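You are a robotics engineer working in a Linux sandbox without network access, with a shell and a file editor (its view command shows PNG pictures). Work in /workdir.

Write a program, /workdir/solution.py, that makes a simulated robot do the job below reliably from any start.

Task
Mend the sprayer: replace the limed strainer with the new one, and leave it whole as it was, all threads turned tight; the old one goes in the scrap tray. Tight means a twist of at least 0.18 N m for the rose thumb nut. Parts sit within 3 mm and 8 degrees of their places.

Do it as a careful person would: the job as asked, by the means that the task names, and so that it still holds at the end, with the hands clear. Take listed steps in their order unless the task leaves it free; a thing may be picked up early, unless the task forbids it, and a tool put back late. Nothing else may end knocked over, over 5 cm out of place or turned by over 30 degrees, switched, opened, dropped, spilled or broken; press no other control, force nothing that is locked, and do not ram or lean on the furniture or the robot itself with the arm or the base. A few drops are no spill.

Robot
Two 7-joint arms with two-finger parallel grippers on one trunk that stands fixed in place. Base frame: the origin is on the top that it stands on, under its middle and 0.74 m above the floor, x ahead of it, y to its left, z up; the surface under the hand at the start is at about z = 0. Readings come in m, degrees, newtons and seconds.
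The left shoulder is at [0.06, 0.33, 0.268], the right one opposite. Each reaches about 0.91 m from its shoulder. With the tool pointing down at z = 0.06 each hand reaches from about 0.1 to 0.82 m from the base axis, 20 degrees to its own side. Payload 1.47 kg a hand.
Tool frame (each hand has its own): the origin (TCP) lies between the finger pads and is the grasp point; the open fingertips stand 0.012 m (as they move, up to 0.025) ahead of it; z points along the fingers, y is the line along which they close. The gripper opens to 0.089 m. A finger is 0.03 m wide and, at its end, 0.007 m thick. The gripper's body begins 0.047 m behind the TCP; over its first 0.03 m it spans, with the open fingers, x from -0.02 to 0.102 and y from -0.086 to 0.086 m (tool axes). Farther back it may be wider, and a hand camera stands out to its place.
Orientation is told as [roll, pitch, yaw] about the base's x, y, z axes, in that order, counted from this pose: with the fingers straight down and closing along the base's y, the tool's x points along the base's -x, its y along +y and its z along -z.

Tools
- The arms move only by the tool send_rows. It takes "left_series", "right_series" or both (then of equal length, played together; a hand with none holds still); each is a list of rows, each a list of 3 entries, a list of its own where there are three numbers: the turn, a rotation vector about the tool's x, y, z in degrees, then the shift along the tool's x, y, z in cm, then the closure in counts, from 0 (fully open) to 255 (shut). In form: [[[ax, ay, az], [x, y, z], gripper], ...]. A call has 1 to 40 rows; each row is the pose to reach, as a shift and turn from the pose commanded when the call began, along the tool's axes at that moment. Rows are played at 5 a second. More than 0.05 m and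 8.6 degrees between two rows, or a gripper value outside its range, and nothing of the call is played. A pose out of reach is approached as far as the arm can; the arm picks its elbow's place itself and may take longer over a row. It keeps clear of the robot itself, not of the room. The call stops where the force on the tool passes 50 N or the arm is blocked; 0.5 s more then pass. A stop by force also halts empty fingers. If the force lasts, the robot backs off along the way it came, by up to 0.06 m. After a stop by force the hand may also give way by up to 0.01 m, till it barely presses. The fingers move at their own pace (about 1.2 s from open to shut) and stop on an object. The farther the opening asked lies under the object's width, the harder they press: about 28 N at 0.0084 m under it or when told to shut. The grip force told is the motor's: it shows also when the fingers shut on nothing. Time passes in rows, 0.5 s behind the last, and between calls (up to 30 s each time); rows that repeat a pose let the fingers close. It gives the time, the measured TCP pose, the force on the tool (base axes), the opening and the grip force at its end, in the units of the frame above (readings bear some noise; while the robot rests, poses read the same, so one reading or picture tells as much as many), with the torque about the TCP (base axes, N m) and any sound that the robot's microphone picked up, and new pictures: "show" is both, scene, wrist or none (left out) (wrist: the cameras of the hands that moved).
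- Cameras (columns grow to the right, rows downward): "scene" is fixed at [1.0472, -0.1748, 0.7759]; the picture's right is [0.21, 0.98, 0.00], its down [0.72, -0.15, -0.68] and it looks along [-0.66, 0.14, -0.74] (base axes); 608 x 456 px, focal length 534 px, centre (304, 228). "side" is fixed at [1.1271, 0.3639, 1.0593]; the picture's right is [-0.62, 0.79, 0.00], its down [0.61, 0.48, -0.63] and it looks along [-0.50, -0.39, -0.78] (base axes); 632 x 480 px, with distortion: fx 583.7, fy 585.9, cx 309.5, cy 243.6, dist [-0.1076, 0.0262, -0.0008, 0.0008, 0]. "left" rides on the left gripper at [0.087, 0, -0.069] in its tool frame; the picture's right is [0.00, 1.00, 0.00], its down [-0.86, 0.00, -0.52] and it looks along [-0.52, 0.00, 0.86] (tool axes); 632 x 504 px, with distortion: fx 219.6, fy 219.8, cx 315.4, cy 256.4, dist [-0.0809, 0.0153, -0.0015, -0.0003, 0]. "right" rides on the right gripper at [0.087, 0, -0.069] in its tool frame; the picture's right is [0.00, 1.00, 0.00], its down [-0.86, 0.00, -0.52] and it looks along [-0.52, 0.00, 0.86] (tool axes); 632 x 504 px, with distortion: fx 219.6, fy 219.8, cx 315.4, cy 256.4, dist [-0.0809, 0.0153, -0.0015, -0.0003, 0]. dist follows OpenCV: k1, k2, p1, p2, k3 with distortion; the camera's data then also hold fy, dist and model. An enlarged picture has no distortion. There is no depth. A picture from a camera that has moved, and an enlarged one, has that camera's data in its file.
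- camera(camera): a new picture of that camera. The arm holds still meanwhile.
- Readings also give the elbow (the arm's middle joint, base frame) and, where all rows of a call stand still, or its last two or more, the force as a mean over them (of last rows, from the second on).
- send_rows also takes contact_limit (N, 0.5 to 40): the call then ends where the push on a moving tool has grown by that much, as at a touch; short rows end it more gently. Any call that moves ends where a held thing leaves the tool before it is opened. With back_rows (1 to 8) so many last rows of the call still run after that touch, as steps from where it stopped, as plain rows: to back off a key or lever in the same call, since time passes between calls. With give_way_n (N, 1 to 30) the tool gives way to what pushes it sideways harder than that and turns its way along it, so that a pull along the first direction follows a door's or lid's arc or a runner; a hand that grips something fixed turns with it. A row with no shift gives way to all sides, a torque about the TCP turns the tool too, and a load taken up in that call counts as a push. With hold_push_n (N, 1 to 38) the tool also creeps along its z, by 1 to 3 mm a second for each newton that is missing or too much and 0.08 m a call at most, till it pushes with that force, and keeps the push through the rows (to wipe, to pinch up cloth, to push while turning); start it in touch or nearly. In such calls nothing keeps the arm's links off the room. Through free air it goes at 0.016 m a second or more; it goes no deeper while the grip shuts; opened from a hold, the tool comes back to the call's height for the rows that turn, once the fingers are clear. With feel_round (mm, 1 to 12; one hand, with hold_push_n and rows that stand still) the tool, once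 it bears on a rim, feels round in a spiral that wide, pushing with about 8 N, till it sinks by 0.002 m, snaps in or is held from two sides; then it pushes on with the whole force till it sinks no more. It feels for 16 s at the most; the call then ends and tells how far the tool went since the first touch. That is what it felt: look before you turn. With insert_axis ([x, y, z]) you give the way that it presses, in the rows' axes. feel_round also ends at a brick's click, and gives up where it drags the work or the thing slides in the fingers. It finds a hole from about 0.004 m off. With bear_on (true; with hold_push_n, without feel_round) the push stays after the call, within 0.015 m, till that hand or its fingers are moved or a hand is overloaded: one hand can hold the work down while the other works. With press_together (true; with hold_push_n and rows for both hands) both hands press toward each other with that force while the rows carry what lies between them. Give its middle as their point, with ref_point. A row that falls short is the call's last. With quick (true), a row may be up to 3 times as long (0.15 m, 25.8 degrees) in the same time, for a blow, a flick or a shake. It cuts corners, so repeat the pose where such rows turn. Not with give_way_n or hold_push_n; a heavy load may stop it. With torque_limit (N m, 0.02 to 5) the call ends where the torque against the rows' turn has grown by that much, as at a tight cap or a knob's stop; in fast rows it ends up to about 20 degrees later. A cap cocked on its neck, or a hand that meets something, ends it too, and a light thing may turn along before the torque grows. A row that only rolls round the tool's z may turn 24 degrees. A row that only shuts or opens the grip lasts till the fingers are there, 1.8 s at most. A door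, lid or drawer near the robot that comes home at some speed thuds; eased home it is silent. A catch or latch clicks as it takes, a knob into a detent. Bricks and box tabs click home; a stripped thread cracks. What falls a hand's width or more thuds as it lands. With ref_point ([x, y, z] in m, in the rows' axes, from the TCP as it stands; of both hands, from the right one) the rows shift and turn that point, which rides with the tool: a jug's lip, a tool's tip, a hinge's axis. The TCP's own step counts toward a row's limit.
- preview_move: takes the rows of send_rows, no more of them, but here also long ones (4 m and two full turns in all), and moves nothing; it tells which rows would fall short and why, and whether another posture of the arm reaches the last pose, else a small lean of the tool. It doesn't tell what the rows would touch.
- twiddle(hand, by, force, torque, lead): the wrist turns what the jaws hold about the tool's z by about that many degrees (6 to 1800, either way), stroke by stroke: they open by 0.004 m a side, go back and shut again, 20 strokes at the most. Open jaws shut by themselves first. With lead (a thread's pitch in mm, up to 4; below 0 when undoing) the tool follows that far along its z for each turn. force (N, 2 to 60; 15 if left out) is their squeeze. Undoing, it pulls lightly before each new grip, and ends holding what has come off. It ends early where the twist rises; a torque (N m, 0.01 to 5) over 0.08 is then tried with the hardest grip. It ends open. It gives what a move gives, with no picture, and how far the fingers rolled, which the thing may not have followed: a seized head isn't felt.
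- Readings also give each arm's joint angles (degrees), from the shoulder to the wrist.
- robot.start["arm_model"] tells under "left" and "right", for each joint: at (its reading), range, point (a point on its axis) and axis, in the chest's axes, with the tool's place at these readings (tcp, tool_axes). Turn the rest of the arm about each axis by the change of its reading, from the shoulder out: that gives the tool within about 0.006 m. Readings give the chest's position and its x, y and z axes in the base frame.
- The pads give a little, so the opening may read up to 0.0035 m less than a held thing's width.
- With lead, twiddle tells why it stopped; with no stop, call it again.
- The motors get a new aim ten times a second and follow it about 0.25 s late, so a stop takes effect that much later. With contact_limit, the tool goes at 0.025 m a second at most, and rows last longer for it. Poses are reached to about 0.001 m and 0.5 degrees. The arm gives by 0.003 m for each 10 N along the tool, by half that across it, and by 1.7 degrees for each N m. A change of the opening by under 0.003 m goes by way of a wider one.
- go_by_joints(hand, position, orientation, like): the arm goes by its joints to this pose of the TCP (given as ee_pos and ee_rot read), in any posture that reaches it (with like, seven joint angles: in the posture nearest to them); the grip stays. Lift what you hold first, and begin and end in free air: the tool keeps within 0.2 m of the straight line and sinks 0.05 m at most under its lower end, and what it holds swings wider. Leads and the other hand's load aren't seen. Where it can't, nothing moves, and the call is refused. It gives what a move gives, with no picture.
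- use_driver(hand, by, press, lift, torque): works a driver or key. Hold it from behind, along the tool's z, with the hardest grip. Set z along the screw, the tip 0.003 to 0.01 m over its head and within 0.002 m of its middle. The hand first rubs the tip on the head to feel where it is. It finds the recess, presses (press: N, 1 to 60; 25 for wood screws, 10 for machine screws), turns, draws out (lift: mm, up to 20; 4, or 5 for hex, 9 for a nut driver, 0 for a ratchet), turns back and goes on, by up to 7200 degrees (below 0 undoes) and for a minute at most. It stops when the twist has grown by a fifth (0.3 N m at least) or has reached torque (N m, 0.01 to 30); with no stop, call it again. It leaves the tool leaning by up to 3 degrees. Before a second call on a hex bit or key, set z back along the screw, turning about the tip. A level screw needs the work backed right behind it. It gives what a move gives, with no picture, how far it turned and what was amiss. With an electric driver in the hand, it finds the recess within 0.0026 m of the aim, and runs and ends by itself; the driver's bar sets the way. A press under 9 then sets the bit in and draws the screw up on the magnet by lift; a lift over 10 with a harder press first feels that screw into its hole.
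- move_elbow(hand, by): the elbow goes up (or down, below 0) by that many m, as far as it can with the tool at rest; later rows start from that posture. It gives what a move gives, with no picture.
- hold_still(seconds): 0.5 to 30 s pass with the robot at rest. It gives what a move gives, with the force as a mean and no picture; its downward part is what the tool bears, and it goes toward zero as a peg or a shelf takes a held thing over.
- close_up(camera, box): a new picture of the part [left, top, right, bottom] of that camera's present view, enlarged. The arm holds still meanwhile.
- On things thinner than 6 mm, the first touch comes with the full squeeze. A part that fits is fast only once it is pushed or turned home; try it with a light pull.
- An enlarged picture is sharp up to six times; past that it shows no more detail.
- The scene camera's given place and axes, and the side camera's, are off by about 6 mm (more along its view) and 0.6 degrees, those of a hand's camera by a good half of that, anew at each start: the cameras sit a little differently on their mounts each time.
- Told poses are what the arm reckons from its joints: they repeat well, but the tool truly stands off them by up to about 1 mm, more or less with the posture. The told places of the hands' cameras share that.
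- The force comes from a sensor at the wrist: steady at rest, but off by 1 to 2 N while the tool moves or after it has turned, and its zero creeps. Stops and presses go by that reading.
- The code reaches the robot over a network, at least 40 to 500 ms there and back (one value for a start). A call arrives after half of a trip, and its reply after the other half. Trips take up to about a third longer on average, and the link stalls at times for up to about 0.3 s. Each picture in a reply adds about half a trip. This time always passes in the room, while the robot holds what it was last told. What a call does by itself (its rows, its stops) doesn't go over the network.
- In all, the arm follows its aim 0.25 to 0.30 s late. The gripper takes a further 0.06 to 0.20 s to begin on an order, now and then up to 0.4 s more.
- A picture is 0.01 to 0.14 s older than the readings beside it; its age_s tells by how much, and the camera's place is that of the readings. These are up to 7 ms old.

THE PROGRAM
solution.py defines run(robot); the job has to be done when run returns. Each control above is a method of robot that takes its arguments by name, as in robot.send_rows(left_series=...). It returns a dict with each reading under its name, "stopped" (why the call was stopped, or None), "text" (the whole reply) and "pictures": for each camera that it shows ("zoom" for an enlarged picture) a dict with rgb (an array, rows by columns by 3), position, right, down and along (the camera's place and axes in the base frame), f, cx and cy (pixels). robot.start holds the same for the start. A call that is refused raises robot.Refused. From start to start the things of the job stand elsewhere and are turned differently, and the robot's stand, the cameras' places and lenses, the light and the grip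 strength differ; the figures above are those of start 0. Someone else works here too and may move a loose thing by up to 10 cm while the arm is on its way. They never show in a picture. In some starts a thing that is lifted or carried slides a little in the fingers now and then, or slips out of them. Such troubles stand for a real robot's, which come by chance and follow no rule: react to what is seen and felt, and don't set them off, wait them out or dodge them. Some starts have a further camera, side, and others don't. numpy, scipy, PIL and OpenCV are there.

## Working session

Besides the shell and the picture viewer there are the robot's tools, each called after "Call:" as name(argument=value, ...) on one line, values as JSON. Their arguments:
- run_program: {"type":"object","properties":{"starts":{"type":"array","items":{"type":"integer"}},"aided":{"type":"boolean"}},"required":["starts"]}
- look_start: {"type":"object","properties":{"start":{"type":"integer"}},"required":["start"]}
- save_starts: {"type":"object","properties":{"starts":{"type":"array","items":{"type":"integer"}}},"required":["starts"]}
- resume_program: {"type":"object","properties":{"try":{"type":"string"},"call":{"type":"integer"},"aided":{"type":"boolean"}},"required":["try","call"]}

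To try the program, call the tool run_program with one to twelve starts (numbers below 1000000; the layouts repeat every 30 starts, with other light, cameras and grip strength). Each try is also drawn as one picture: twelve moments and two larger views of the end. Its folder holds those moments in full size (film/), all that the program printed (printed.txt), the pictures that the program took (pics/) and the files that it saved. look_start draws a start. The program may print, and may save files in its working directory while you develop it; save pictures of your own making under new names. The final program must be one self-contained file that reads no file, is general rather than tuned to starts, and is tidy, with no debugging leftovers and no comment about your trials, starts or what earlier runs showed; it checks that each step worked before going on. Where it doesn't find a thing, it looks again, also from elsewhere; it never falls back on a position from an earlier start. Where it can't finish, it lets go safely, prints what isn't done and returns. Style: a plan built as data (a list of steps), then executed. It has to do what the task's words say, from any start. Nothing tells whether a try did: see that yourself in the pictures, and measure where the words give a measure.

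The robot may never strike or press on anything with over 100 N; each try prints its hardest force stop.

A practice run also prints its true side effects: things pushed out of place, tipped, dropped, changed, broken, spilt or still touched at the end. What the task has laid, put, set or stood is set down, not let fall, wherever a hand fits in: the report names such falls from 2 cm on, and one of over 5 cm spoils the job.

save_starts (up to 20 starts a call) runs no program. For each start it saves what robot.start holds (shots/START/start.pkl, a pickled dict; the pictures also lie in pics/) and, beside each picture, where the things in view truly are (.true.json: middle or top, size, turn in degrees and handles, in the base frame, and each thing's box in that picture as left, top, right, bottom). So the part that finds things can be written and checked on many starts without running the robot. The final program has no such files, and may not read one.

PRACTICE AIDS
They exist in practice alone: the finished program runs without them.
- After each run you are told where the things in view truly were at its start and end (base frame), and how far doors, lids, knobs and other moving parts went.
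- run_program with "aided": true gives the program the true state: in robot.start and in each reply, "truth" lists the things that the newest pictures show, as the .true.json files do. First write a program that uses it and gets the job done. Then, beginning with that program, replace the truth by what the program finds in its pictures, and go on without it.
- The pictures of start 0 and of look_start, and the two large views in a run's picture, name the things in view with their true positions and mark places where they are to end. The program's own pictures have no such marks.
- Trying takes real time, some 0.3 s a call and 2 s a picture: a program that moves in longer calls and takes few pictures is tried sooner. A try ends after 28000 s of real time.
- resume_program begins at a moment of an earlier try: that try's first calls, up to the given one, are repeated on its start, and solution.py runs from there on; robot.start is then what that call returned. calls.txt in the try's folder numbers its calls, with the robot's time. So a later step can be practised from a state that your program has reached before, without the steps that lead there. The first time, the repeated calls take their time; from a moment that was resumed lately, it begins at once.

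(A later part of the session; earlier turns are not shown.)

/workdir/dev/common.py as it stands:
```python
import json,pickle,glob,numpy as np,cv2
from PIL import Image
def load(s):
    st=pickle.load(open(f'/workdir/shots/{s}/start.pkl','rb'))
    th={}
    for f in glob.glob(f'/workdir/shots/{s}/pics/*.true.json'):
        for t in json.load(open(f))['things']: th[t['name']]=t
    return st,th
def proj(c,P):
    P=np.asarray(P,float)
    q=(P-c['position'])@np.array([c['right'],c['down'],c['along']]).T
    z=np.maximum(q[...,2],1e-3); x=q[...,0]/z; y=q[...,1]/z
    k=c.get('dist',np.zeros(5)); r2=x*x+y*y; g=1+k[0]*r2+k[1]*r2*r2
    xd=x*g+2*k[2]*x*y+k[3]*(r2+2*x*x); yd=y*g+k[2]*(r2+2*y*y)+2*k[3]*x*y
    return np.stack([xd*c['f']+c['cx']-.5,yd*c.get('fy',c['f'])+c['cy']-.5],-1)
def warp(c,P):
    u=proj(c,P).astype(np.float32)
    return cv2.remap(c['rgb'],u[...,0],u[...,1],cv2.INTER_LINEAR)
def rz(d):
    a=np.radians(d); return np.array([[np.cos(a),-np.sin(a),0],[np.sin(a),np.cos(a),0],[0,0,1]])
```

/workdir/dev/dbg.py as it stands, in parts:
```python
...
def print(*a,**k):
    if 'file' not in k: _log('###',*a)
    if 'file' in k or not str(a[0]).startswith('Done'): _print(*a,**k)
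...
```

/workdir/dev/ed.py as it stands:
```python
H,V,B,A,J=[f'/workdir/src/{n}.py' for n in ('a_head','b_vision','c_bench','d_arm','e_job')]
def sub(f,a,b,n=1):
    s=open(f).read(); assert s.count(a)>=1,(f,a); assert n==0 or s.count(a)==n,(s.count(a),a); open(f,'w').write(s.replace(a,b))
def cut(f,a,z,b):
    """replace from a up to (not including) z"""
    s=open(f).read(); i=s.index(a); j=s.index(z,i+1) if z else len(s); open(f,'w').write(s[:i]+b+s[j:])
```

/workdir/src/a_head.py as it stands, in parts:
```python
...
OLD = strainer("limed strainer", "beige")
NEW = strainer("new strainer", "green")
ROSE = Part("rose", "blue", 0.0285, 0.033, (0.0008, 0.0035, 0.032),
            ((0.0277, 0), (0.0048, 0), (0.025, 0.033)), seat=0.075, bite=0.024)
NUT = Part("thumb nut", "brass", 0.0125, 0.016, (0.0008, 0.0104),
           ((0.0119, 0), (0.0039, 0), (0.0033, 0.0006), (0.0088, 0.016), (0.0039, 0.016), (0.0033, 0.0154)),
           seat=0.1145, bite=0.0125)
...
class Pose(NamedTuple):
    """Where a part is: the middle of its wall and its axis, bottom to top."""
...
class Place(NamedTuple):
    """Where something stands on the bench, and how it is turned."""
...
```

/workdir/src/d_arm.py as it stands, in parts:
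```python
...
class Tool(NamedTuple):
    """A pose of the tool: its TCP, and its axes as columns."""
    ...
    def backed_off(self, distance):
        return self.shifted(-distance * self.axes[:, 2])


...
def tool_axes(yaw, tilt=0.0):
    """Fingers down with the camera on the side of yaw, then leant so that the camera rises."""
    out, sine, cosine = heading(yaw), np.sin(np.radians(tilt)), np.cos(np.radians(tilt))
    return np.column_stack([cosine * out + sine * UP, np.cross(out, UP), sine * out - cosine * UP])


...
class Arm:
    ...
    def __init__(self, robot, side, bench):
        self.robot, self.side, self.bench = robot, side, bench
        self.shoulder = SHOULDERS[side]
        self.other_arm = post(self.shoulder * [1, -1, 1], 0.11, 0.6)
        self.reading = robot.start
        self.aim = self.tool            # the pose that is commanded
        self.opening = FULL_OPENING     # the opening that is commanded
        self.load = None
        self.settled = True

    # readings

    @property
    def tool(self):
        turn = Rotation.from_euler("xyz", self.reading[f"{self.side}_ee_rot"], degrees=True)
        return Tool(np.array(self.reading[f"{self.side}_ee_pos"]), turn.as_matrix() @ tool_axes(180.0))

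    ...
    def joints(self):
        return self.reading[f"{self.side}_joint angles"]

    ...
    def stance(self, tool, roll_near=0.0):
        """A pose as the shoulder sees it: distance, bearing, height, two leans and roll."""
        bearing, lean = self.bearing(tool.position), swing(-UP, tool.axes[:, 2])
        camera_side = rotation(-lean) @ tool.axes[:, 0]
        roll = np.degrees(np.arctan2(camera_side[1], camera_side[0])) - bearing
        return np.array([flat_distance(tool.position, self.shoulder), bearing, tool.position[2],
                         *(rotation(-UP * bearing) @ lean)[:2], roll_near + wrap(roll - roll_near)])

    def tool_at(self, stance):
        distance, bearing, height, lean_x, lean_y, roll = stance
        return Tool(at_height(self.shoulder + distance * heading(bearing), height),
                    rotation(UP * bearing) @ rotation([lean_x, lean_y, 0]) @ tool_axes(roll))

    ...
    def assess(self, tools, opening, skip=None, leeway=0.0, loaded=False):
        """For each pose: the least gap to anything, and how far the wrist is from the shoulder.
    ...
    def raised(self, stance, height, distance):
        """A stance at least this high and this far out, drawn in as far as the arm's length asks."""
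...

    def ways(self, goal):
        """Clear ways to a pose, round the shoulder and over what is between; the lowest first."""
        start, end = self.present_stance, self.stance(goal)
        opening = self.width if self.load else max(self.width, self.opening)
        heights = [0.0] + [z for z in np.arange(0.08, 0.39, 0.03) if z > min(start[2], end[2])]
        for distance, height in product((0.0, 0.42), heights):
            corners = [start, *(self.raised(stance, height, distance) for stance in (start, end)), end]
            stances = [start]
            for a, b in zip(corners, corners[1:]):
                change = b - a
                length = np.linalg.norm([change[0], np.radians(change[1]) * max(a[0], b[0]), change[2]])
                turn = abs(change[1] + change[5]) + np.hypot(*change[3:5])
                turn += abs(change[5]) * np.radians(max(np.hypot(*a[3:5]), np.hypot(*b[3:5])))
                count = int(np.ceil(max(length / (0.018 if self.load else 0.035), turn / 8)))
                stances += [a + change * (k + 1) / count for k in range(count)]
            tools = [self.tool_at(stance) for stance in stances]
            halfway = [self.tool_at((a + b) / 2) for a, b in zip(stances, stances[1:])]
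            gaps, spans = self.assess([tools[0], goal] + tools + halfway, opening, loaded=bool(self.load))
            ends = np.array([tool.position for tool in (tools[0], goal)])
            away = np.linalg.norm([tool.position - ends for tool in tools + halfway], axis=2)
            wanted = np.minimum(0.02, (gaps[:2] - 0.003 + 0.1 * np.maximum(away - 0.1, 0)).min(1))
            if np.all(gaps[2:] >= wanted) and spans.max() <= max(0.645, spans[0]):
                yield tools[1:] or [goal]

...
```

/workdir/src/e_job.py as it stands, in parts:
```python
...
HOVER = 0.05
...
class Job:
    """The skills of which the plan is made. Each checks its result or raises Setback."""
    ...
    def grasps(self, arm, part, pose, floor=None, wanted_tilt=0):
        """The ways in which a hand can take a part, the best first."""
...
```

Call:
run_program(starts=[72,73,74,75,76,77,78,79,93,95,96,99], aided=true)

```text
start 72: the program ran to its end; ended at 458 s after 261 calls; force stops 0; side effects: none; picture: runs/022_start72/film.png
truly, at the start (base frame, m): new strainer middle [0.384, -0.021, 0.011], turned 175.0 degrees; spray rose middle [0.5, -0.05, 0.092], turned -90.0 degrees; rose thumb nut middle [0.5, -0.05, 0.116], turned -90.0 degrees; gun scrap top [0.727, -0.18, 0.004], turned 0.0 degrees; leaflet middle [0.649, 0.192, 0.133], turned -3.0 degrees
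truly, at the end (base frame, m): new strainer middle [0.5, -0.049, 0.092], turned 160.0 degrees; spray rose middle [0.499, -0.05, 0.092], turned -90.0 degrees; rose thumb nut middle [0.5, -0.05, 0.116], turned 165.0 degrees; limed strainer middle [0.727, -0.176, 0.015], turned -177.0 degrees; gun scrap top [0.727, -0.18, 0.004], turned 0.0 degrees; leaflet middle [0.649, 0.192, 0.133], turned -3.0 degrees; scrap tray middle [0.727, -0.18, 0.014], turned 0.0 degrees
The thumb nut is down on the rose, turned to 0.28 N m.
cpu 17

start 73: the program ran to its end; ended at 485 s after 268 calls; force stops 0; side effects: none; picture: runs/022_start73/film.png
truly, at the start (base frame, m): new strainer middle [0.332, -0.083, 0.011], turned 168.0 degrees; spray rose middle [0.25, -0.1, 0.092], turned -180.0 degrees; rose thumb nut middle [0.25, -0.1, 0.116], turned -180.0 degrees; gun scrap top [0.195, -0.373, 0.004], turned -80.0 degrees; leaflet middle [0.55, -0.095, 0.133], turned -73.0 degrees
truly, at the end (base frame, m): new strainer middle [0.249, -0.1, 0.092], turned 154.0 degrees; spray rose middle [0.251, -0.1, 0.092], turned 180.0 degrees; rose thumb nut middle [0.25, -0.1, 0.116], turned 59.0 degrees; limed strainer middle [0.205, -0.389, 0.015], turned 138.0 degrees; gun scrap top [0.195, -0.373, 0.004], turned -80.0 degrees; leaflet middle [0.55, -0.095, 0.133], turned -73.0 degrees; scrap tray middle [0.195, -0.373, 0.014], turned -80.0 degrees
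The thumb nut is down on the rose, turned to 0.30 N m.
cpu 19

start 74: the program ran to its end; ended at 508 s after 267 calls; force stops 0; side effects: none; picture: runs/022_start74/film.png
truly, at the start (base frame, m): new strainer middle [0.105, -0.112, 0.011], turned -67.0 degrees; spray rose middle [0.25, -0.15, 0.092], turned -180.0 degrees; rose thumb nut middle [0.25, -0.15, 0.116], turned -180.0 degrees; gun scrap top [0.254, -0.452, 0.004], turned -69.0 degrees; leaflet middle [0.483, -0.282, 0.133], turned -93.0 degrees; scrap tray middle [0.254, -0.452, 0.014], turned -69.0 degrees
truly, at the end (base frame, m): new strainer middle [0.251, -0.15, 0.092], turned -97.0 degrees; spray rose middle [0.25, -0.15, 0.092], turned -180.0 degrees; rose thumb nut middle [0.25, -0.15, 0.116], turned 72.0 degrees; limed strainer middle [0.252, -0.452, 0.015], turned 14.0 degrees; gun scrap top [0.254, -0.452, 0.004], turned -69.0 degrees; leaflet middle [0.483, -0.282, 0.133], turned -93.0 degrees; scrap tray middle [0.254, -0.452, 0.014], turned -69.0 degrees
The thumb nut is down on the rose, turned to 0.28 N m.
cpu 19

start 75: the program ran to its end; ended at 479 s after 299 calls; force stops 0; side effects: none; picture: runs/022_start75/film.png
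truly, at the start (base frame, m): new strainer middle [0.808, 0.094, 0.011], turned -32.0 degrees; spray rose middle [0.6, 0.05, 0.092], turned 90.0 degrees; rose thumb nut middle [0.6, 0.05, 0.116], turned 90.0 degrees; gun scrap top [0.28, -0.026, 0.004], turned -153.0 degrees; scrap tray middle [0.28, -0.026, 0.014], turned -153.0 degrees; leaflet middle [0.61, -0.218, 0.133], turned -164.0 degrees
truly, at the end (base frame, m): new strainer middle [0.6, 0.05, 0.092], turned -47.0 degrees; spray rose middle [0.601, 0.05, 0.092], turned 61.0 degrees; rose thumb nut middle [0.6, 0.05, 0.116], turned -50.0 degrees; limed strainer middle [0.279, -0.027, 0.015], turned -1.0 degrees; gun scrap top [0.28, -0.026, 0.004], turned -153.0 degrees; leaflet middle [0.61, -0.218, 0.133], turned -164.0 degrees; scrap tray middle [0.28, -0.026, 0.014], turned -153.0 degrees
!! 82 heard: thud
Setback while trying to undo the thumb nut and lay it aside: the thumb nut left the fingers.
Setback while trying to put the rose back: the rose left the fingers.
The thumb nut is down on the rose, turned to 0.29 N m.
cpu 21

start 76: the program ran to its end; ended at 527 s after 278 calls; force stops 0; side effects: none; picture: runs/022_start76/film.png
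truly, at the start (base frame, m): new strainer middle [0.292, -0.151, 0.011], turned 78.0 degrees; spray rose middle [0.5, -0.05, 0.092], turned -90.0 degrees; rose thumb nut middle [0.5, -0.05, 0.116], turned -90.0 degrees; gun scrap top [0.847, -0.122, 0.004], turned 23.0 degrees; leaflet middle [0.537, 0.206, 0.133], turned 17.0 degrees
truly, at the end (base frame, m): new strainer middle [0.501, -0.05, 0.092], turned 79.0 degrees; spray rose middle [0.5, -0.051, 0.092], turned -91.0 degrees; rose thumb nut middle [0.5, -0.05, 0.116], turned 165.0 degrees; limed strainer middle [0.852, -0.12, 0.015], turned 118.0 degrees; gun scrap top [0.847, -0.122, 0.004], turned 23.0 degrees; leaflet middle [0.537, 0.206, 0.133], turned 17.0 degrees
Setback while trying to put the rose back: the rose left the fingers.
The thumb nut is down on the rose, turned to 0.29 N m.
cpu 20

start 77: the program ran to its end; ended at 432 s after 253 calls; force stops 0; side effects: none; picture: runs/022_start77/film.png
truly, at the start (base frame, m): new strainer middle [0.302, 0.221, 0.011], turned 31.0 degrees; spray rose middle [0.247, 0.177, 0.092], turned 135.0 degrees; rose thumb nut middle [0.247, 0.177, 0.116], turned 135.0 degrees; gun scrap top [0.093, -0.145, 0.004], turned -123.0 degrees; leaflet middle [0.493, 0.047, 0.133], turned -148.0 degrees
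truly, at the end (base frame, m): new strainer middle [0.302, 0.221, 0.011], turned 31.0 degrees; spray rose middle [0.449, 0.277, 0.017], turned 165.0 degrees; rose thumb nut middle [0.328, 0.317, 0.008], turned 80.0 degrees; limed strainer middle [0.093, -0.146, 0.015], turned 110.0 degrees; gun scrap top [0.093, -0.145, 0.004], turned -123.0 degrees; scrap tray middle [0.093, -0.145, 0.014], turned -123.0 degrees; leaflet middle [0.493, 0.047, 0.133], turned -148.0 degrees
Setback while trying to undo the thumb nut and lay it aside: the thumb nut left the fingers.
Setback while trying to undo the thumb nut and lay it aside: the fingers did not get hold of the thumb nut.
Setback while trying to lift the rose off and lay it aside: the rose left the fingers.
Setback while trying to put the new strainer on the stud: the hand cannot get at the new strainer.
Setback while trying to put the new strainer on the stud: the hand cannot get at the new strainer.
Setback while trying to put the new strainer on the stud: the hand cannot get at the new strainer.
Setback while trying to put the new strainer on the stud: the hand cannot get at the new strainer.
Setback while trying to put the new strainer on the stud: the hand cannot get at the new strainer.
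Setback while trying to put the new strainer on the stud: the hand cannot get at the new strainer.
Setback while trying to put the new strainer on the stud: the hand cannot get at the new strainer.
Setback while trying to put the new strainer on the stud: the hand cannot get at the new strainer.
Not done: put the new strainer on the stud; put the rose back; put the thumb nut back; run the thumb nut down its thread; turn the thumb nut tight.
cpu 114

start 78: the program ran to its end; ended at 481 s after 260 calls; force stops 0; side effects: none; picture: runs/022_start78/film.png
truly, at the start (base frame, m): new strainer middle [0.418, -0.181, 0.011], turned -39.0 degrees; spray rose middle [0.4, -0.05, 0.092], turned -90.0 degrees; rose thumb nut middle [0.4, -0.05, 0.116], turned -90.0 degrees; gun scrap top [0.718, -0.086, 0.004], turned 7.0 degrees; leaflet middle [0.406, 0.163, 0.133], turned 19.0 degrees
truly, at the end (base frame, m): new strainer middle [0.399, -0.05, 0.092], turned -24.0 degrees; spray rose middle [0.4, -0.05, 0.092], turned -90.0 degrees; rose thumb nut middle [0.4, -0.05, 0.116], turned 159.0 degrees; limed strainer middle [0.716, -0.082, 0.015], turned -176.0 degrees; gun scrap top [0.718, -0.086, 0.004], turned 7.0 degrees; leaflet middle [0.406, 0.163, 0.133], turned 19.0 degrees
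The thumb nut is down on the rose, turned to 0.28 N m.
cpu 18

start 79: the program ran to its end; ended at 436 s after 273 calls; force stops 0; side effects: none; picture: runs/022_start79/film.png
truly, at the start (base frame, m): new strainer middle [0.246, 0.021, 0.011], turned 179.0 degrees; spray rose middle [0.177, -0.106, 0.092], turned -135.0 degrees; rose thumb nut middle [0.177, -0.106, 0.116], turned -135.0 degrees; gun scrap top [0.266, -0.356, 0.004], turned -14.0 degrees; leaflet middle [0.501, 0.043, 0.133], turned -33.0 degrees; scrap tray middle [0.266, -0.356, 0.014], turned -14.0 degrees
truly, at the end (base frame, m): new strainer middle [0.176, -0.107, 0.092], turned 164.0 degrees; spray rose middle [0.177, -0.107, 0.092], turned -135.0 degrees; rose thumb nut middle [0.177, -0.106, 0.116], turned 113.0 degrees; limed strainer middle [0.27, -0.355, 0.015], turned 175.0 degrees; gun scrap top [0.266, -0.356, 0.004], turned -14.0 degrees; scrap tray middle [0.266, -0.356, 0.014], turned -14.0 degrees; leaflet middle [0.501, 0.043, 0.133], turned -33.0 degrees
The thumb nut is down on the rose, turned to 0.31 N m.
cpu 18

start 93: the program ran to its end; ended at 395 s after 255 calls; force stops 0; side effects: none; picture: runs/022_start93/film.png
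truly, at the start (base frame, m): new strainer middle [0.725, 0.104, 0.011], turned 160.0 degrees; spray rose middle [0.6, 0.05, 0.092], turned 90.0 degrees; rose thumb nut middle [0.6, 0.05, 0.116], turned 90.0 degrees; gun scrap top [0.303, 0.173, 0.004], turned 156.0 degrees; leaflet middle [0.61, -0.139, 0.133], turned 175.0 degrees; scrap tray middle [0.303, 0.173, 0.014], turned 156.0 degrees
truly, at the end (base frame, m): new strainer middle [0.601, 0.05, 0.092], turned 145.0 degrees; spray rose middle [0.6, 0.051, 0.092], turned 90.0 degrees; rose thumb nut middle [0.6, 0.05, 0.116], turned -15.0 degrees; limed strainer middle [0.3, 0.178, 0.015], turned 40.0 degrees; gun scrap top [0.303, 0.173, 0.004], turned 156.0 degrees; leaflet middle [0.61, -0.139, 0.133], turned 175.0 degrees; scrap tray middle [0.303, 0.173, 0.014], turned 156.0 degrees
The thumb nut is down on the rose, turned to 0.27 N m.
cpu 16

start 95: the program ran to its end; ended at 445 s after 255 calls; force stops 0; side effects: none; picture: runs/022_start95/film.png
truly, at the start (base frame, m): new strainer middle [0.582, 0.218, 0.011], turned 144.0 degrees; spray rose middle [0.6, 0.05, 0.092], turned 90.0 degrees; rose thumb nut middle [0.6, 0.05, 0.116], turned 90.0 degrees; gun scrap top [0.291, 0.178, 0.004], turned 167.0 degrees; leaflet middle [0.59, -0.191, 0.133], turned 160.0 degrees; scrap tray middle [0.291, 0.178, 0.014], turned 167.0 degrees
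truly, at the end (base frame, m): new strainer middle [0.601, 0.051, 0.092], turned 129.0 degrees; spray rose middle [0.6, 0.05, 0.092], turned 90.0 degrees; rose thumb nut middle [0.6, 0.05, 0.116], turned -13.0 degrees; limed strainer middle [0.293, 0.182, 0.015], turned 62.0 degrees; gun scrap top [0.291, 0.178, 0.004], turned 167.0 degrees; leaflet middle [0.59, -0.191, 0.133], turned 160.0 degrees; scrap tray middle [0.291, 0.178, 0.014], turned 167.0 degrees
The thumb nut is down on the rose, turned to 0.28 N m.
cpu 17

start 96: the program ran to its end; ended at 438 s after 254 calls; force stops 0; side effects: none; picture: runs/022_start96/film.png
truly, at the start (base frame, m): new strainer middle [0.214, -0.248, 0.011], turned 89.0 degrees; spray rose middle [0.1, -0.15, 0.092], turned 0.0 degrees; rose thumb nut middle [0.1, -0.15, 0.116], turned 0.0 degrees; gun scrap top [0.189, 0.155, 0.004], turned 118.0 degrees; scrap tray middle [0.189, 0.155, 0.014], turned 118.0 degrees
truly, at the end (base frame, m): new strainer middle [0.101, -0.149, 0.092], turned 134.0 degrees; spray rose middle [0.1, -0.15, 0.092], turned -15.0 degrees; rose thumb nut middle [0.1, -0.15, 0.116], turned -110.0 degrees; limed strainer middle [0.187, 0.155, 0.015], turned -2.0 degrees; gun scrap top [0.189, 0.155, 0.004], turned 118.0 degrees; leaflet middle [-0.217, -0.073, 0.133], turned 74.0 degrees; scrap tray middle [0.189, 0.155, 0.014], turned 118.0 degrees
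The thumb nut is down on the rose, turned to 0.26 N m.
cpu 16

start 99: the program ran to its end; ended at 441 s after 287 calls; force stops 0; side effects: none; picture: runs/022_start99/film.png
truly, at the start (base frame, m): new strainer middle [0.076, -0.089, 0.011], turned -94.0 degrees; spray rose middle [0.25, -0.15, 0.092], turned -180.0 degrees; rose thumb nut middle [0.25, -0.15, 0.116], turned -180.0 degrees; gun scrap top [0.248, -0.446, 0.004], turned -121.0 degrees; leaflet middle [0.543, -0.298, 0.133], turned -69.0 degrees; scrap tray middle [0.248, -0.446, 0.014], turned -121.0 degrees
truly, at the end (base frame, m): new strainer middle [0.251, -0.15, 0.092], turned -139.0 degrees; spray rose middle [0.25, -0.15, 0.092], turned 180.0 degrees; rose thumb nut middle [0.25, -0.15, 0.116], turned 72.0 degrees; limed strainer middle [0.251, -0.457, 0.015], turned 66.0 degrees; gun scrap top [0.248, -0.446, 0.004], turned -121.0 degrees; leaflet middle [0.543, -0.298, 0.133], turned -69.0 degrees; scrap tray middle [0.248, -0.446, 0.014], turned -121.0 degrees
!! 131 heard: thud
Setback while trying to put the limed strainer in the scrap tray: the limed strainer left the fingers.
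The thumb nut is down on the rose, turned to 0.25 N m.
cpu 20
```

```bash
cd /workdir && grep -n '###' runs/022_start77/log.txt | cut -c1-110 | sed -n 4,12p; grep 'limed strainer in' runs/022_start77/state.txt | cut -c1-900; grep -n "new strainer" runs/022_start77/log.txt | grep -v '###' | cut -c1-150 | head -24
```

```text
107:[85 156.2] ### Setback while trying to undo the thumb nut and lay it aside: the thumb nut left the fingers
126:[106 180.2] ### Setback while trying to undo the thumb nut and lay it aside: the fingers did not get hold 
173:[153 240.1] ### Done: undo the thumb nut and lay it aside.
183:[161 254.8] ### Setback while trying to lift the rose off and lay it aside: the rose left the fingers.
221:[190 291.5] ### Done: lift the rose off and lay it aside.
264:[220 333.4] ### Done: put the limed strainer in the scrap tray.
267:[222 338.3] ### Setback while trying to put the new strainer on the stud: the hand cannot get at the new s
270:[227 347.7] ### Setback while trying to put the new strainer on the stud: the hand cannot get at the new s
272:[231 347.7] ### Setback while trying to put the new strainer on the stud: the hand cannot get at the new s
{'n': 220, 'what': 'put the limed strainer in the scrap tray', 'side': 'left', 'stud': [0.24755706930147497, 0.1768377552236724, 0.0], 'handle': -136.0, 'leaflet': [0.44370000000000054, 0.12250000000000094, 211.75], 'tray': [0.09600000000000047, -0.14774999999999933, 57.0], 'on': [], 'loose': {'new strainer': [[0.3071772986167622, 0.2165636289666405, 0.010999999999999899], [0.0, 0.0, 1.0]], 'thumb nut': [[0.32791496690983735, 0.31651017830729905, 0.010399999999999993], [0.0, 0.0, 1.0]], 'rose': [[0.4485110542596848, 0.2771223171183677, 0.0166], [0.0, 0.0, 1.0]], 'limed strainer': [[0.09369141947356972, -0.14533035261768532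, 0.015000000000000013], [0.0, 0.0, 1.0]]}, 'mount': [0.0012834179582835701, 0.001703495318266135, -0.0017409309022162844, 0.4993613766824361, 0.01949093514886228, -0.007496771473973529], 'rolls': [-135, 135], 'opening': 0.0417, 'gains': {'scene': [1.0043573379516602, 0
1:[1 0]      TRUTH {'new strainer': ([0.302, 0.221, 0.011], 0, 31.0), 'spray rose': ([0.247, 0.177, 0.092], 0, 135.0), 'rose thumb nut': ([0.247, 0.17
6:[2 0] fit_resting scene new strainer -> Fit([0.3072 0.2166 0.011 ] [0. 0. 1.] e=0.48 c=0.87)  0.1s
269:[227 347.7] fit_resting scene new strainer -> Fit([0.3073 0.2167 0.011 ] [0. 0. 1.] e=0.47 c=0.86)  0.1s
271:[231 347.7] fit_resting scene new strainer -> Fit([0.3073 0.2167 0.011 ] [0. 0. 1.] e=0.47 c=0.86)  0.1s
273:[235 347.7] fit_resting scene new strainer -> Fit([0.3073 0.2167 0.011 ] [0. 0. 1.] e=0.47 c=0.86)  0.1s
275:[239 347.7] fit_resting scene new strainer -> Fit([0.3073 0.2167 0.011 ] [0. 0. 1.] e=0.47 c=0.86)  0.1s
277:[243 347.7] fit_resting scene new strainer -> Fit([0.3073 0.2167 0.011 ] [0. 0. 1.] e=0.47 c=0.86)  0.1s
279:[247 347.7] fit_resting scene new strainer -> Fit([0.3073 0.2167 0.011 ] [0. 0. 1.] e=0.47 c=0.86)  0.1s
281:[251 347.7] fit_resting scene new strainer -> Fit([0.3073 0.2167 0.011 ] [0. 0. 1.] e=0.47 c=0.86)  0.1s
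```

View /workdir/runs/022_start77/film.png

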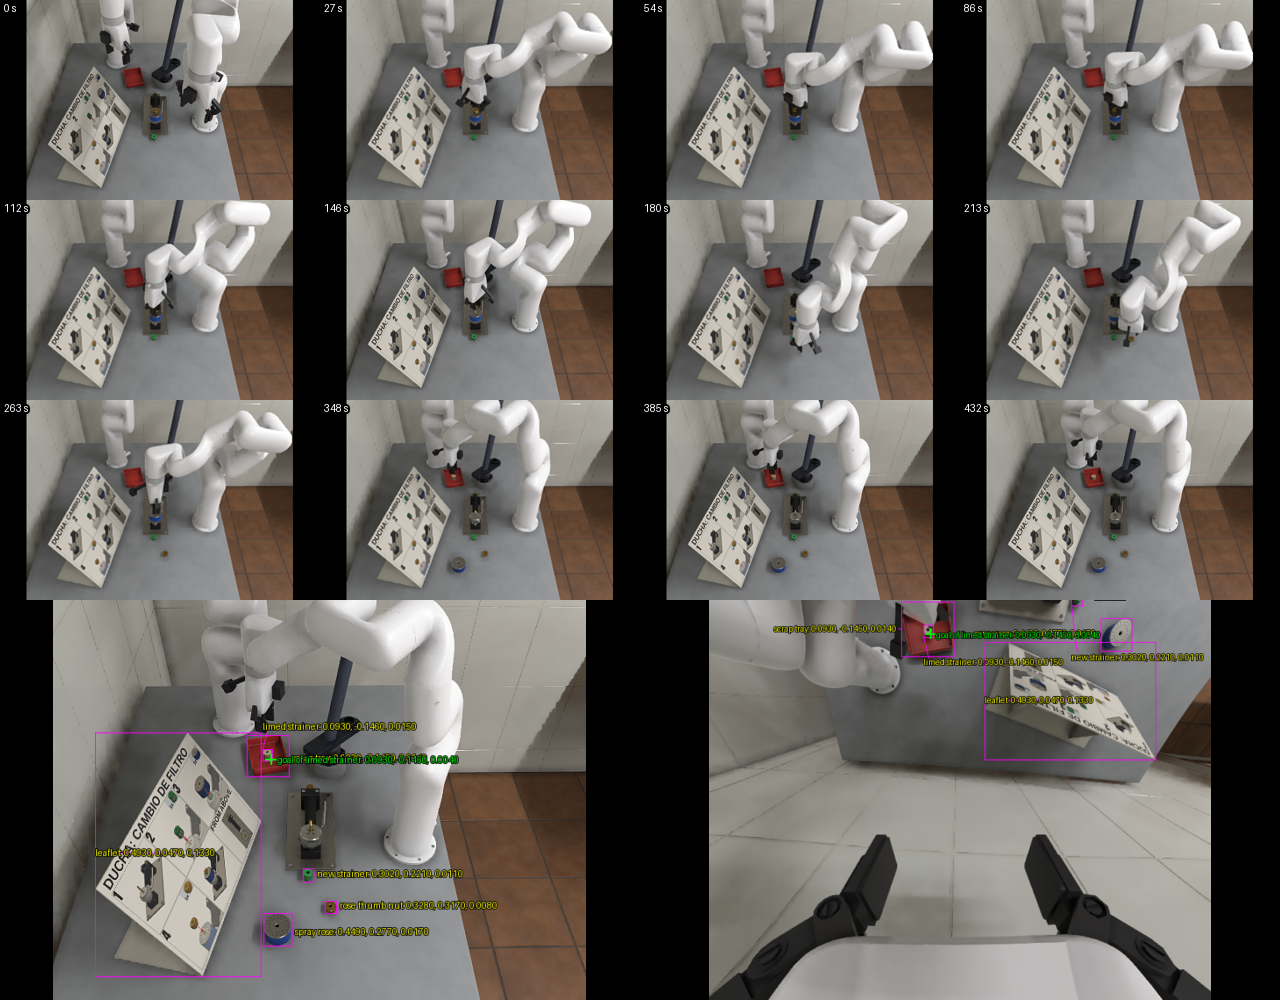

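```bash
cd /workdir && Q=1 W=200 ./lg 022_start77 205 228 | grep -v 'TRUTH\|fit_'; tail -5 runs/022_start77/log.txt | cut -c1-200; sed -n 1,30p dev/t_plan.py
```

```text
[205 316.4] spot_tray -> True (.0938 -.146 57.0) .4s
[205 316.4] tray_has_moved -> True .4s
[207 319.3] l 6 [.0931 -.1458 .0776] [-.1 .0 116.6] F [.0 .1 .2] Mz -.01 w .0241 25.1 q [70 15 17 126 -7 40 28]
[208 320.3] l move hand=left by=.3 [.0932 -.1457 .0775] [-.1 .0 116.5] F [.2 .2 .3] Mz -.01 w .0241 25.4 q [69 15 17 126 -7 40 28] left hand out of reach approached as far as the arm can: row 1
[209 321.6] l hold [.0932 -.1457 .0775] [-.1 .0 116.5] F [.2 .2 .4] Mz -.01 w .0241 24.8 q [69 15 17 126 -7 40 28]
[210 321.6] spot_tray -> True (.096 -.1472 57.0) .4s
[210 321.6] tray_has_moved -> False .4s
[211 321.6] inspect_load -> True ([.0005 .0001 .0177] [ .0017 0. -1. ]) .3s
[212 325.1] l 7 contact=3 [.094 -.1452 .0449] [-.1 .0 116.5] F [.0 -.2 -.4] Mz .0 w .0241 25.2 q [72 19 14 127 -8 35 28]
[213 327.5] l 11 contact=3 [.0941 -.1455 .0329] [-.1 .0 116.5] F [.1 .1 .5] Mz .01 w .0241 24.6 q [72 21 13 127 -9 33 29] STOP9
[214 328.8] l hold [.094 -.1456 .0329] [-.1 .0 116.5] F [.0 .0 .3] Mz .0 w .0241 24.8 q [72 21 13 127 -9 33 29]
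[215 328.8] inspect_load -> True ([.0005 .0001 .0177] [ .0017 0. -1. ]) .3s
[216 330.8] l 1 [.0932 -.1449 .033] [-.1 .0 116.5] F [.3 -.3 .1] Mz .0 w .0421 .1 q [72 20 13 127 -9 33 29]
[217 332.1] l 3 [.0931 -.1451 .0826] [-.1 .0 116.5] F [-.2 .1 -.2] Mz .0 w .0421 .0 q [71 14 15 126 -6 40 27]
[218 333.4] l hold [.0931 -.1453 .0824] [-.1 .0 116.5] F [.2 .0 -.2] Mz .0 w .0421 .1 q [71 14 15 126 -6 40 27]
[220 333.4] spot_tray -> True (.096 -.1477 57.0) .5s
[220 333.4] tray_has_moved -> False .5s
[220 333.4] ### Done: put the limed strainer in the scrap tray.
[221 336.3] l 1 [.0931 -.1453 .0824] [-.1 .0 116.5] F [-.2 .3 .1] Mz .0 w .0421 .0 q [71 14 15 126 -6 40 27]
[222 338.3] l 1 [.0931 -.1453 .0834] [-.1 .0 116.5] F [.0 .2 .0] Mz .0 w .0299 .0 q [71 14 15 126 -6 41 27]
[222 338.3] ### Setback while trying to put the new strainer on the stud: the hand cannot get at the new strainer.
[223 347.7] l hold [.0931 -.1453 .0834] [-.1 .0 116.5] F [-.1 -.2 .3] Mz .0 w .0299 .0 q [71 14 15 126 -6 41 27]
[227 347.7] ### Setback while trying to put the new strainer on the stud: the hand cannot get at the new strainer.
[251 347.7] ### Setback while trying to put the new strainer on the stud: the hand cannot get at the new strainer.
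[252 430.7]   l 1 [0.0931, -0.1453, 0.0834] [-0.1, 0.0, 116.5] F [-0.2, -0.3, -0.1] Mz 0.01 w 0.0446 0.0 q [71, 14, 15, 126, -6, 41, 27]
[253 432.3]   l 4 [0.0939, -0.1455, 0.1426] [-0.1, 0.0, 116.5] F [-0.1, 0.1, -0.2] Mz 0.01 w 0.0446 0.0 q [70, 8, 16, 123, -3, 50, 25]
[253 432.3] ### Not done: put the new strainer on the stud; put the rose back; put the thumb nut back; run the thumb nut down its thread; turn the thumb nut tight.
[253 432.3] ### cpu 114
import sys,time,glob; sys.path.insert(0,'dev')
from common import load
exec(''.join(open(f).read() for f in sorted(glob.glob('src/[a-e]_*.py'))))
np.set_printoptions(precision=3,suppress=True)
class R: pass
for s in map(int,sys.argv[1:]):
    st,th=load(s); t=time.time(); r=R(); r.start=st
    j=Job(r); b=j.bench
    b.stud=at_height(th['spray rose']['centre'],0); b.handle=th['spray rose']['yaw']+90
    G=th['gun scrap']; b.tray=Place(*G['top'][:2],G['yaw'])
    b.leaflet=find_leaflet(j.overviews,b.stud)[0]
    b.loose[NEW]=Pose(np.array(th['new strainer']['centre']),UP)
    t=time.time(); j.choose_arm(); t=time.time()-t
    b.on_stud=[]
    g=j.grasps(j.arm,NEW,b.loose[NEW]); rl=j.free_rolls(j.arm)[0]
    sp=j.free_spots(NUT); b.loose[NUT]=Pose(sp[0][1]+.01*UP,UP); sp2=j.free_spots(ROSE)
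    go=j.grasps(j.arm,OLD,Pose(j.seated(OLD),UP),OLD.seat)
    P=Place(*b.stud[:2],b.handle)
    print(s,j.arm.side,'rolls',rl[[0,-1]],'new',np.round([g[0][0],wrap(g[0][1]-j.arm.bearing(b.loose[NEW].centre)),g[0][2]],1) if g else None,'old',np.round(go[0][:3:2],1) if go else None,'tray',np.round(j.tray_tilt(j.arm),1),'spots',len(sp),seen_from(P,sp[0][1])[:2],round(sp[0][0],1),len(sp2),seen_from(P,sp2[0][1])[:2],round(sp2[0][0],1),'t',round(t,1))
```

```bash
cd /workdir && cat > dev/offline.py <<'E'
import sys,time,glob,pickle
exec(''.join(open(f).read() for f in sorted(glob.glob('/workdir/src/[a-e]_*.py'))))
np.set_printoptions(precision=3,suppress=True,linewidth=200)
class R: pass
def job_from(run,what):
    S=[eval(l) for l in open(f'/workdir/runs/{run}/state.txt') if what in l.split("'side'")[0]][0]
    r=R(); r.start=pickle.load(open('/workdir/shots/0/start.pkl','rb'))
    job=Job(r); b=job.bench; P={p.name:p for p in (OLD,NEW,ROSE,NUT)}
    job.arm=job.arms[S['side']]
    b.stud=np.array(S['stud']); b.handle=S['handle']; b.leaflet=Place(*S['leaflet']); b.tray=Place(*S['tray'])
    b.on_stud=[P[n] for n in S['on']]; b.loose={P[n]:Pose(*np.array(v)) for n,v in S['loose'].items()}
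    job.rolls=S['rolls']; return job
def put(arm,tool,width):
    arm.aim=tool; s=arm.side; roll=arm.stance(tool)[5]
    arm.reading=dict(arm.reading); arm.reading[s+'_width']=width; arm.opening=width
    arm.reading[s+'_joint angles']=[0,0,0,0,0,0,roll if s=='left' else -roll]
    arm.reading[s+'_ee_pos']=tool.position; arm.reading[s+'_ee_rot']=Rotation.from_matrix(tool.axes@tool_axes(180.).T).as_euler('xyz',degrees=True)
E
cat > dev/t77.py <<'E'
exec(open('dev/offline.py').read())
job=job_from('022_start77','limed'); arm=job.arm
put(arm,Tool(np.array([.0931,-.1453,.0824]),tool_axes(116.5+180)),.042)
s=arm.present_stance; print(s)
for z in (.08,.11,.14,.17,.2,.26,.32):
    print(z,[arm.assess([arm.tool_at((s[0],s[1]+db,z,0,0,s[5]))],.042)[0].round(3)[0].item() for db in (0,2,4,8,12,16,24,32,40)])
E
python3 dev/t77.py
```

```text
[  0.476 -86.016   0.082   0.      0.     22.516]
0.08 [0.013, 0.024, 0.028, 0.028, 0.028, 0.03, -0.033, -0.083, -0.082]
0.11 [0.006, 0.019, 0.035, 0.056, 0.058, 0.031, -0.025, -0.07, -0.072]
0.14 [-0.009, 0.004, 0.02, 0.053, 0.065, 0.034, -0.02, -0.062, -0.058]
0.17 [-0.009, 0.004, 0.02, 0.051, 0.069, 0.04, -0.012, -0.051, -0.045]
0.2 [-0.009, 0.004, 0.02, 0.051, 0.069, 0.048, -0.008, -0.038, -0.031]
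0.26 [-0.009, 0.004, 0.02, 0.051, 0.069, 0.065, 0.009, -0.01, -0.004]
0.32 [-0.009, 0.004, 0.02, 0.051, 0.069, 0.079, 0.034, 0.021, 0.023]
```

```bash
cd /workdir && python3 - <<'E'
exec(open('dev/ed.py').read())
cut(A,"    def ways(self, goal):","            stances = [start]",'''    def routes(self, start, end):
        """Lists of stances to go by: straight up and down, the lowest first, and then with detours."""
        heights = [0.0] + [z for z in np.arange(0.08, 0.39, 0.03) if z > min(start[2], end[2])]
        for distance, height in product((0.0, 0.42), heights):
            yield [start, *(self.raised(stance, height, distance) for stance in (start, end)), end]
        for height in np.linspace(0.15, 0.38, 60):
            aside = self.chance.normal([start, end], (0.04, 8, 0, 0, 0, 0))
            yield [start, *(self.raised(stance, height, 0.2) for stance in aside), end]

    def ways(self, goal):
        """Clear ways to a pose, round the shoulder and over what is between."""
        opening = self.width if self.load else max(self.width, self.opening)
        for corners in self.routes(self.present_stance, self.stance(goal)):
''')
sub(A,"            stances = [start]\n","            stances = corners[:1]\n")
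sub(A,"""        self.settled = True

""","""        self.settled = True
        self.chance = np.random.default_rng(0)

""")
E
cat >> dev/t77.py <<'E'
t=time.time()
for g in job.grasps(arm,NEW,job.bench.loose[NEW])[:6]:
    w=list(arm.ways(g.tool.backed_off(HOVER))); print(g[:4],len(w),[len(x) for x in w],round(time.time()-t,1))
E
python3 dev/t77.py | tail -6
```

```text
(np.float64(0.5573408475074455), np.float64(5.348325229081468), 0, 0.0417) 4 [19, 23, 25, 29] 1.3
(np.float64(0.6212809360128111), np.float64(5.348325229081468), 0, 0.030699999999999998) 1 [25] 2.4
(np.float64(0.7901141250531677), np.float64(65.34832522908147), 0, 0.0417) 2 [29, 29] 3.5
(np.float64(0.8335584864249662), np.float64(65.34832522908147), 0, 0.030699999999999998) 3 [25, 25, 32] 4.6
(np.float64(0.8677763615953187), np.float64(-9.651674770918532), 0, 0.030699999999999998) 4 [29, 24, 27, 28] 5.7
(np.float64(0.891160620413695), np.float64(20.348325229081468), 0, 0.0417) 3 [28, 22, 27] 6.9
```

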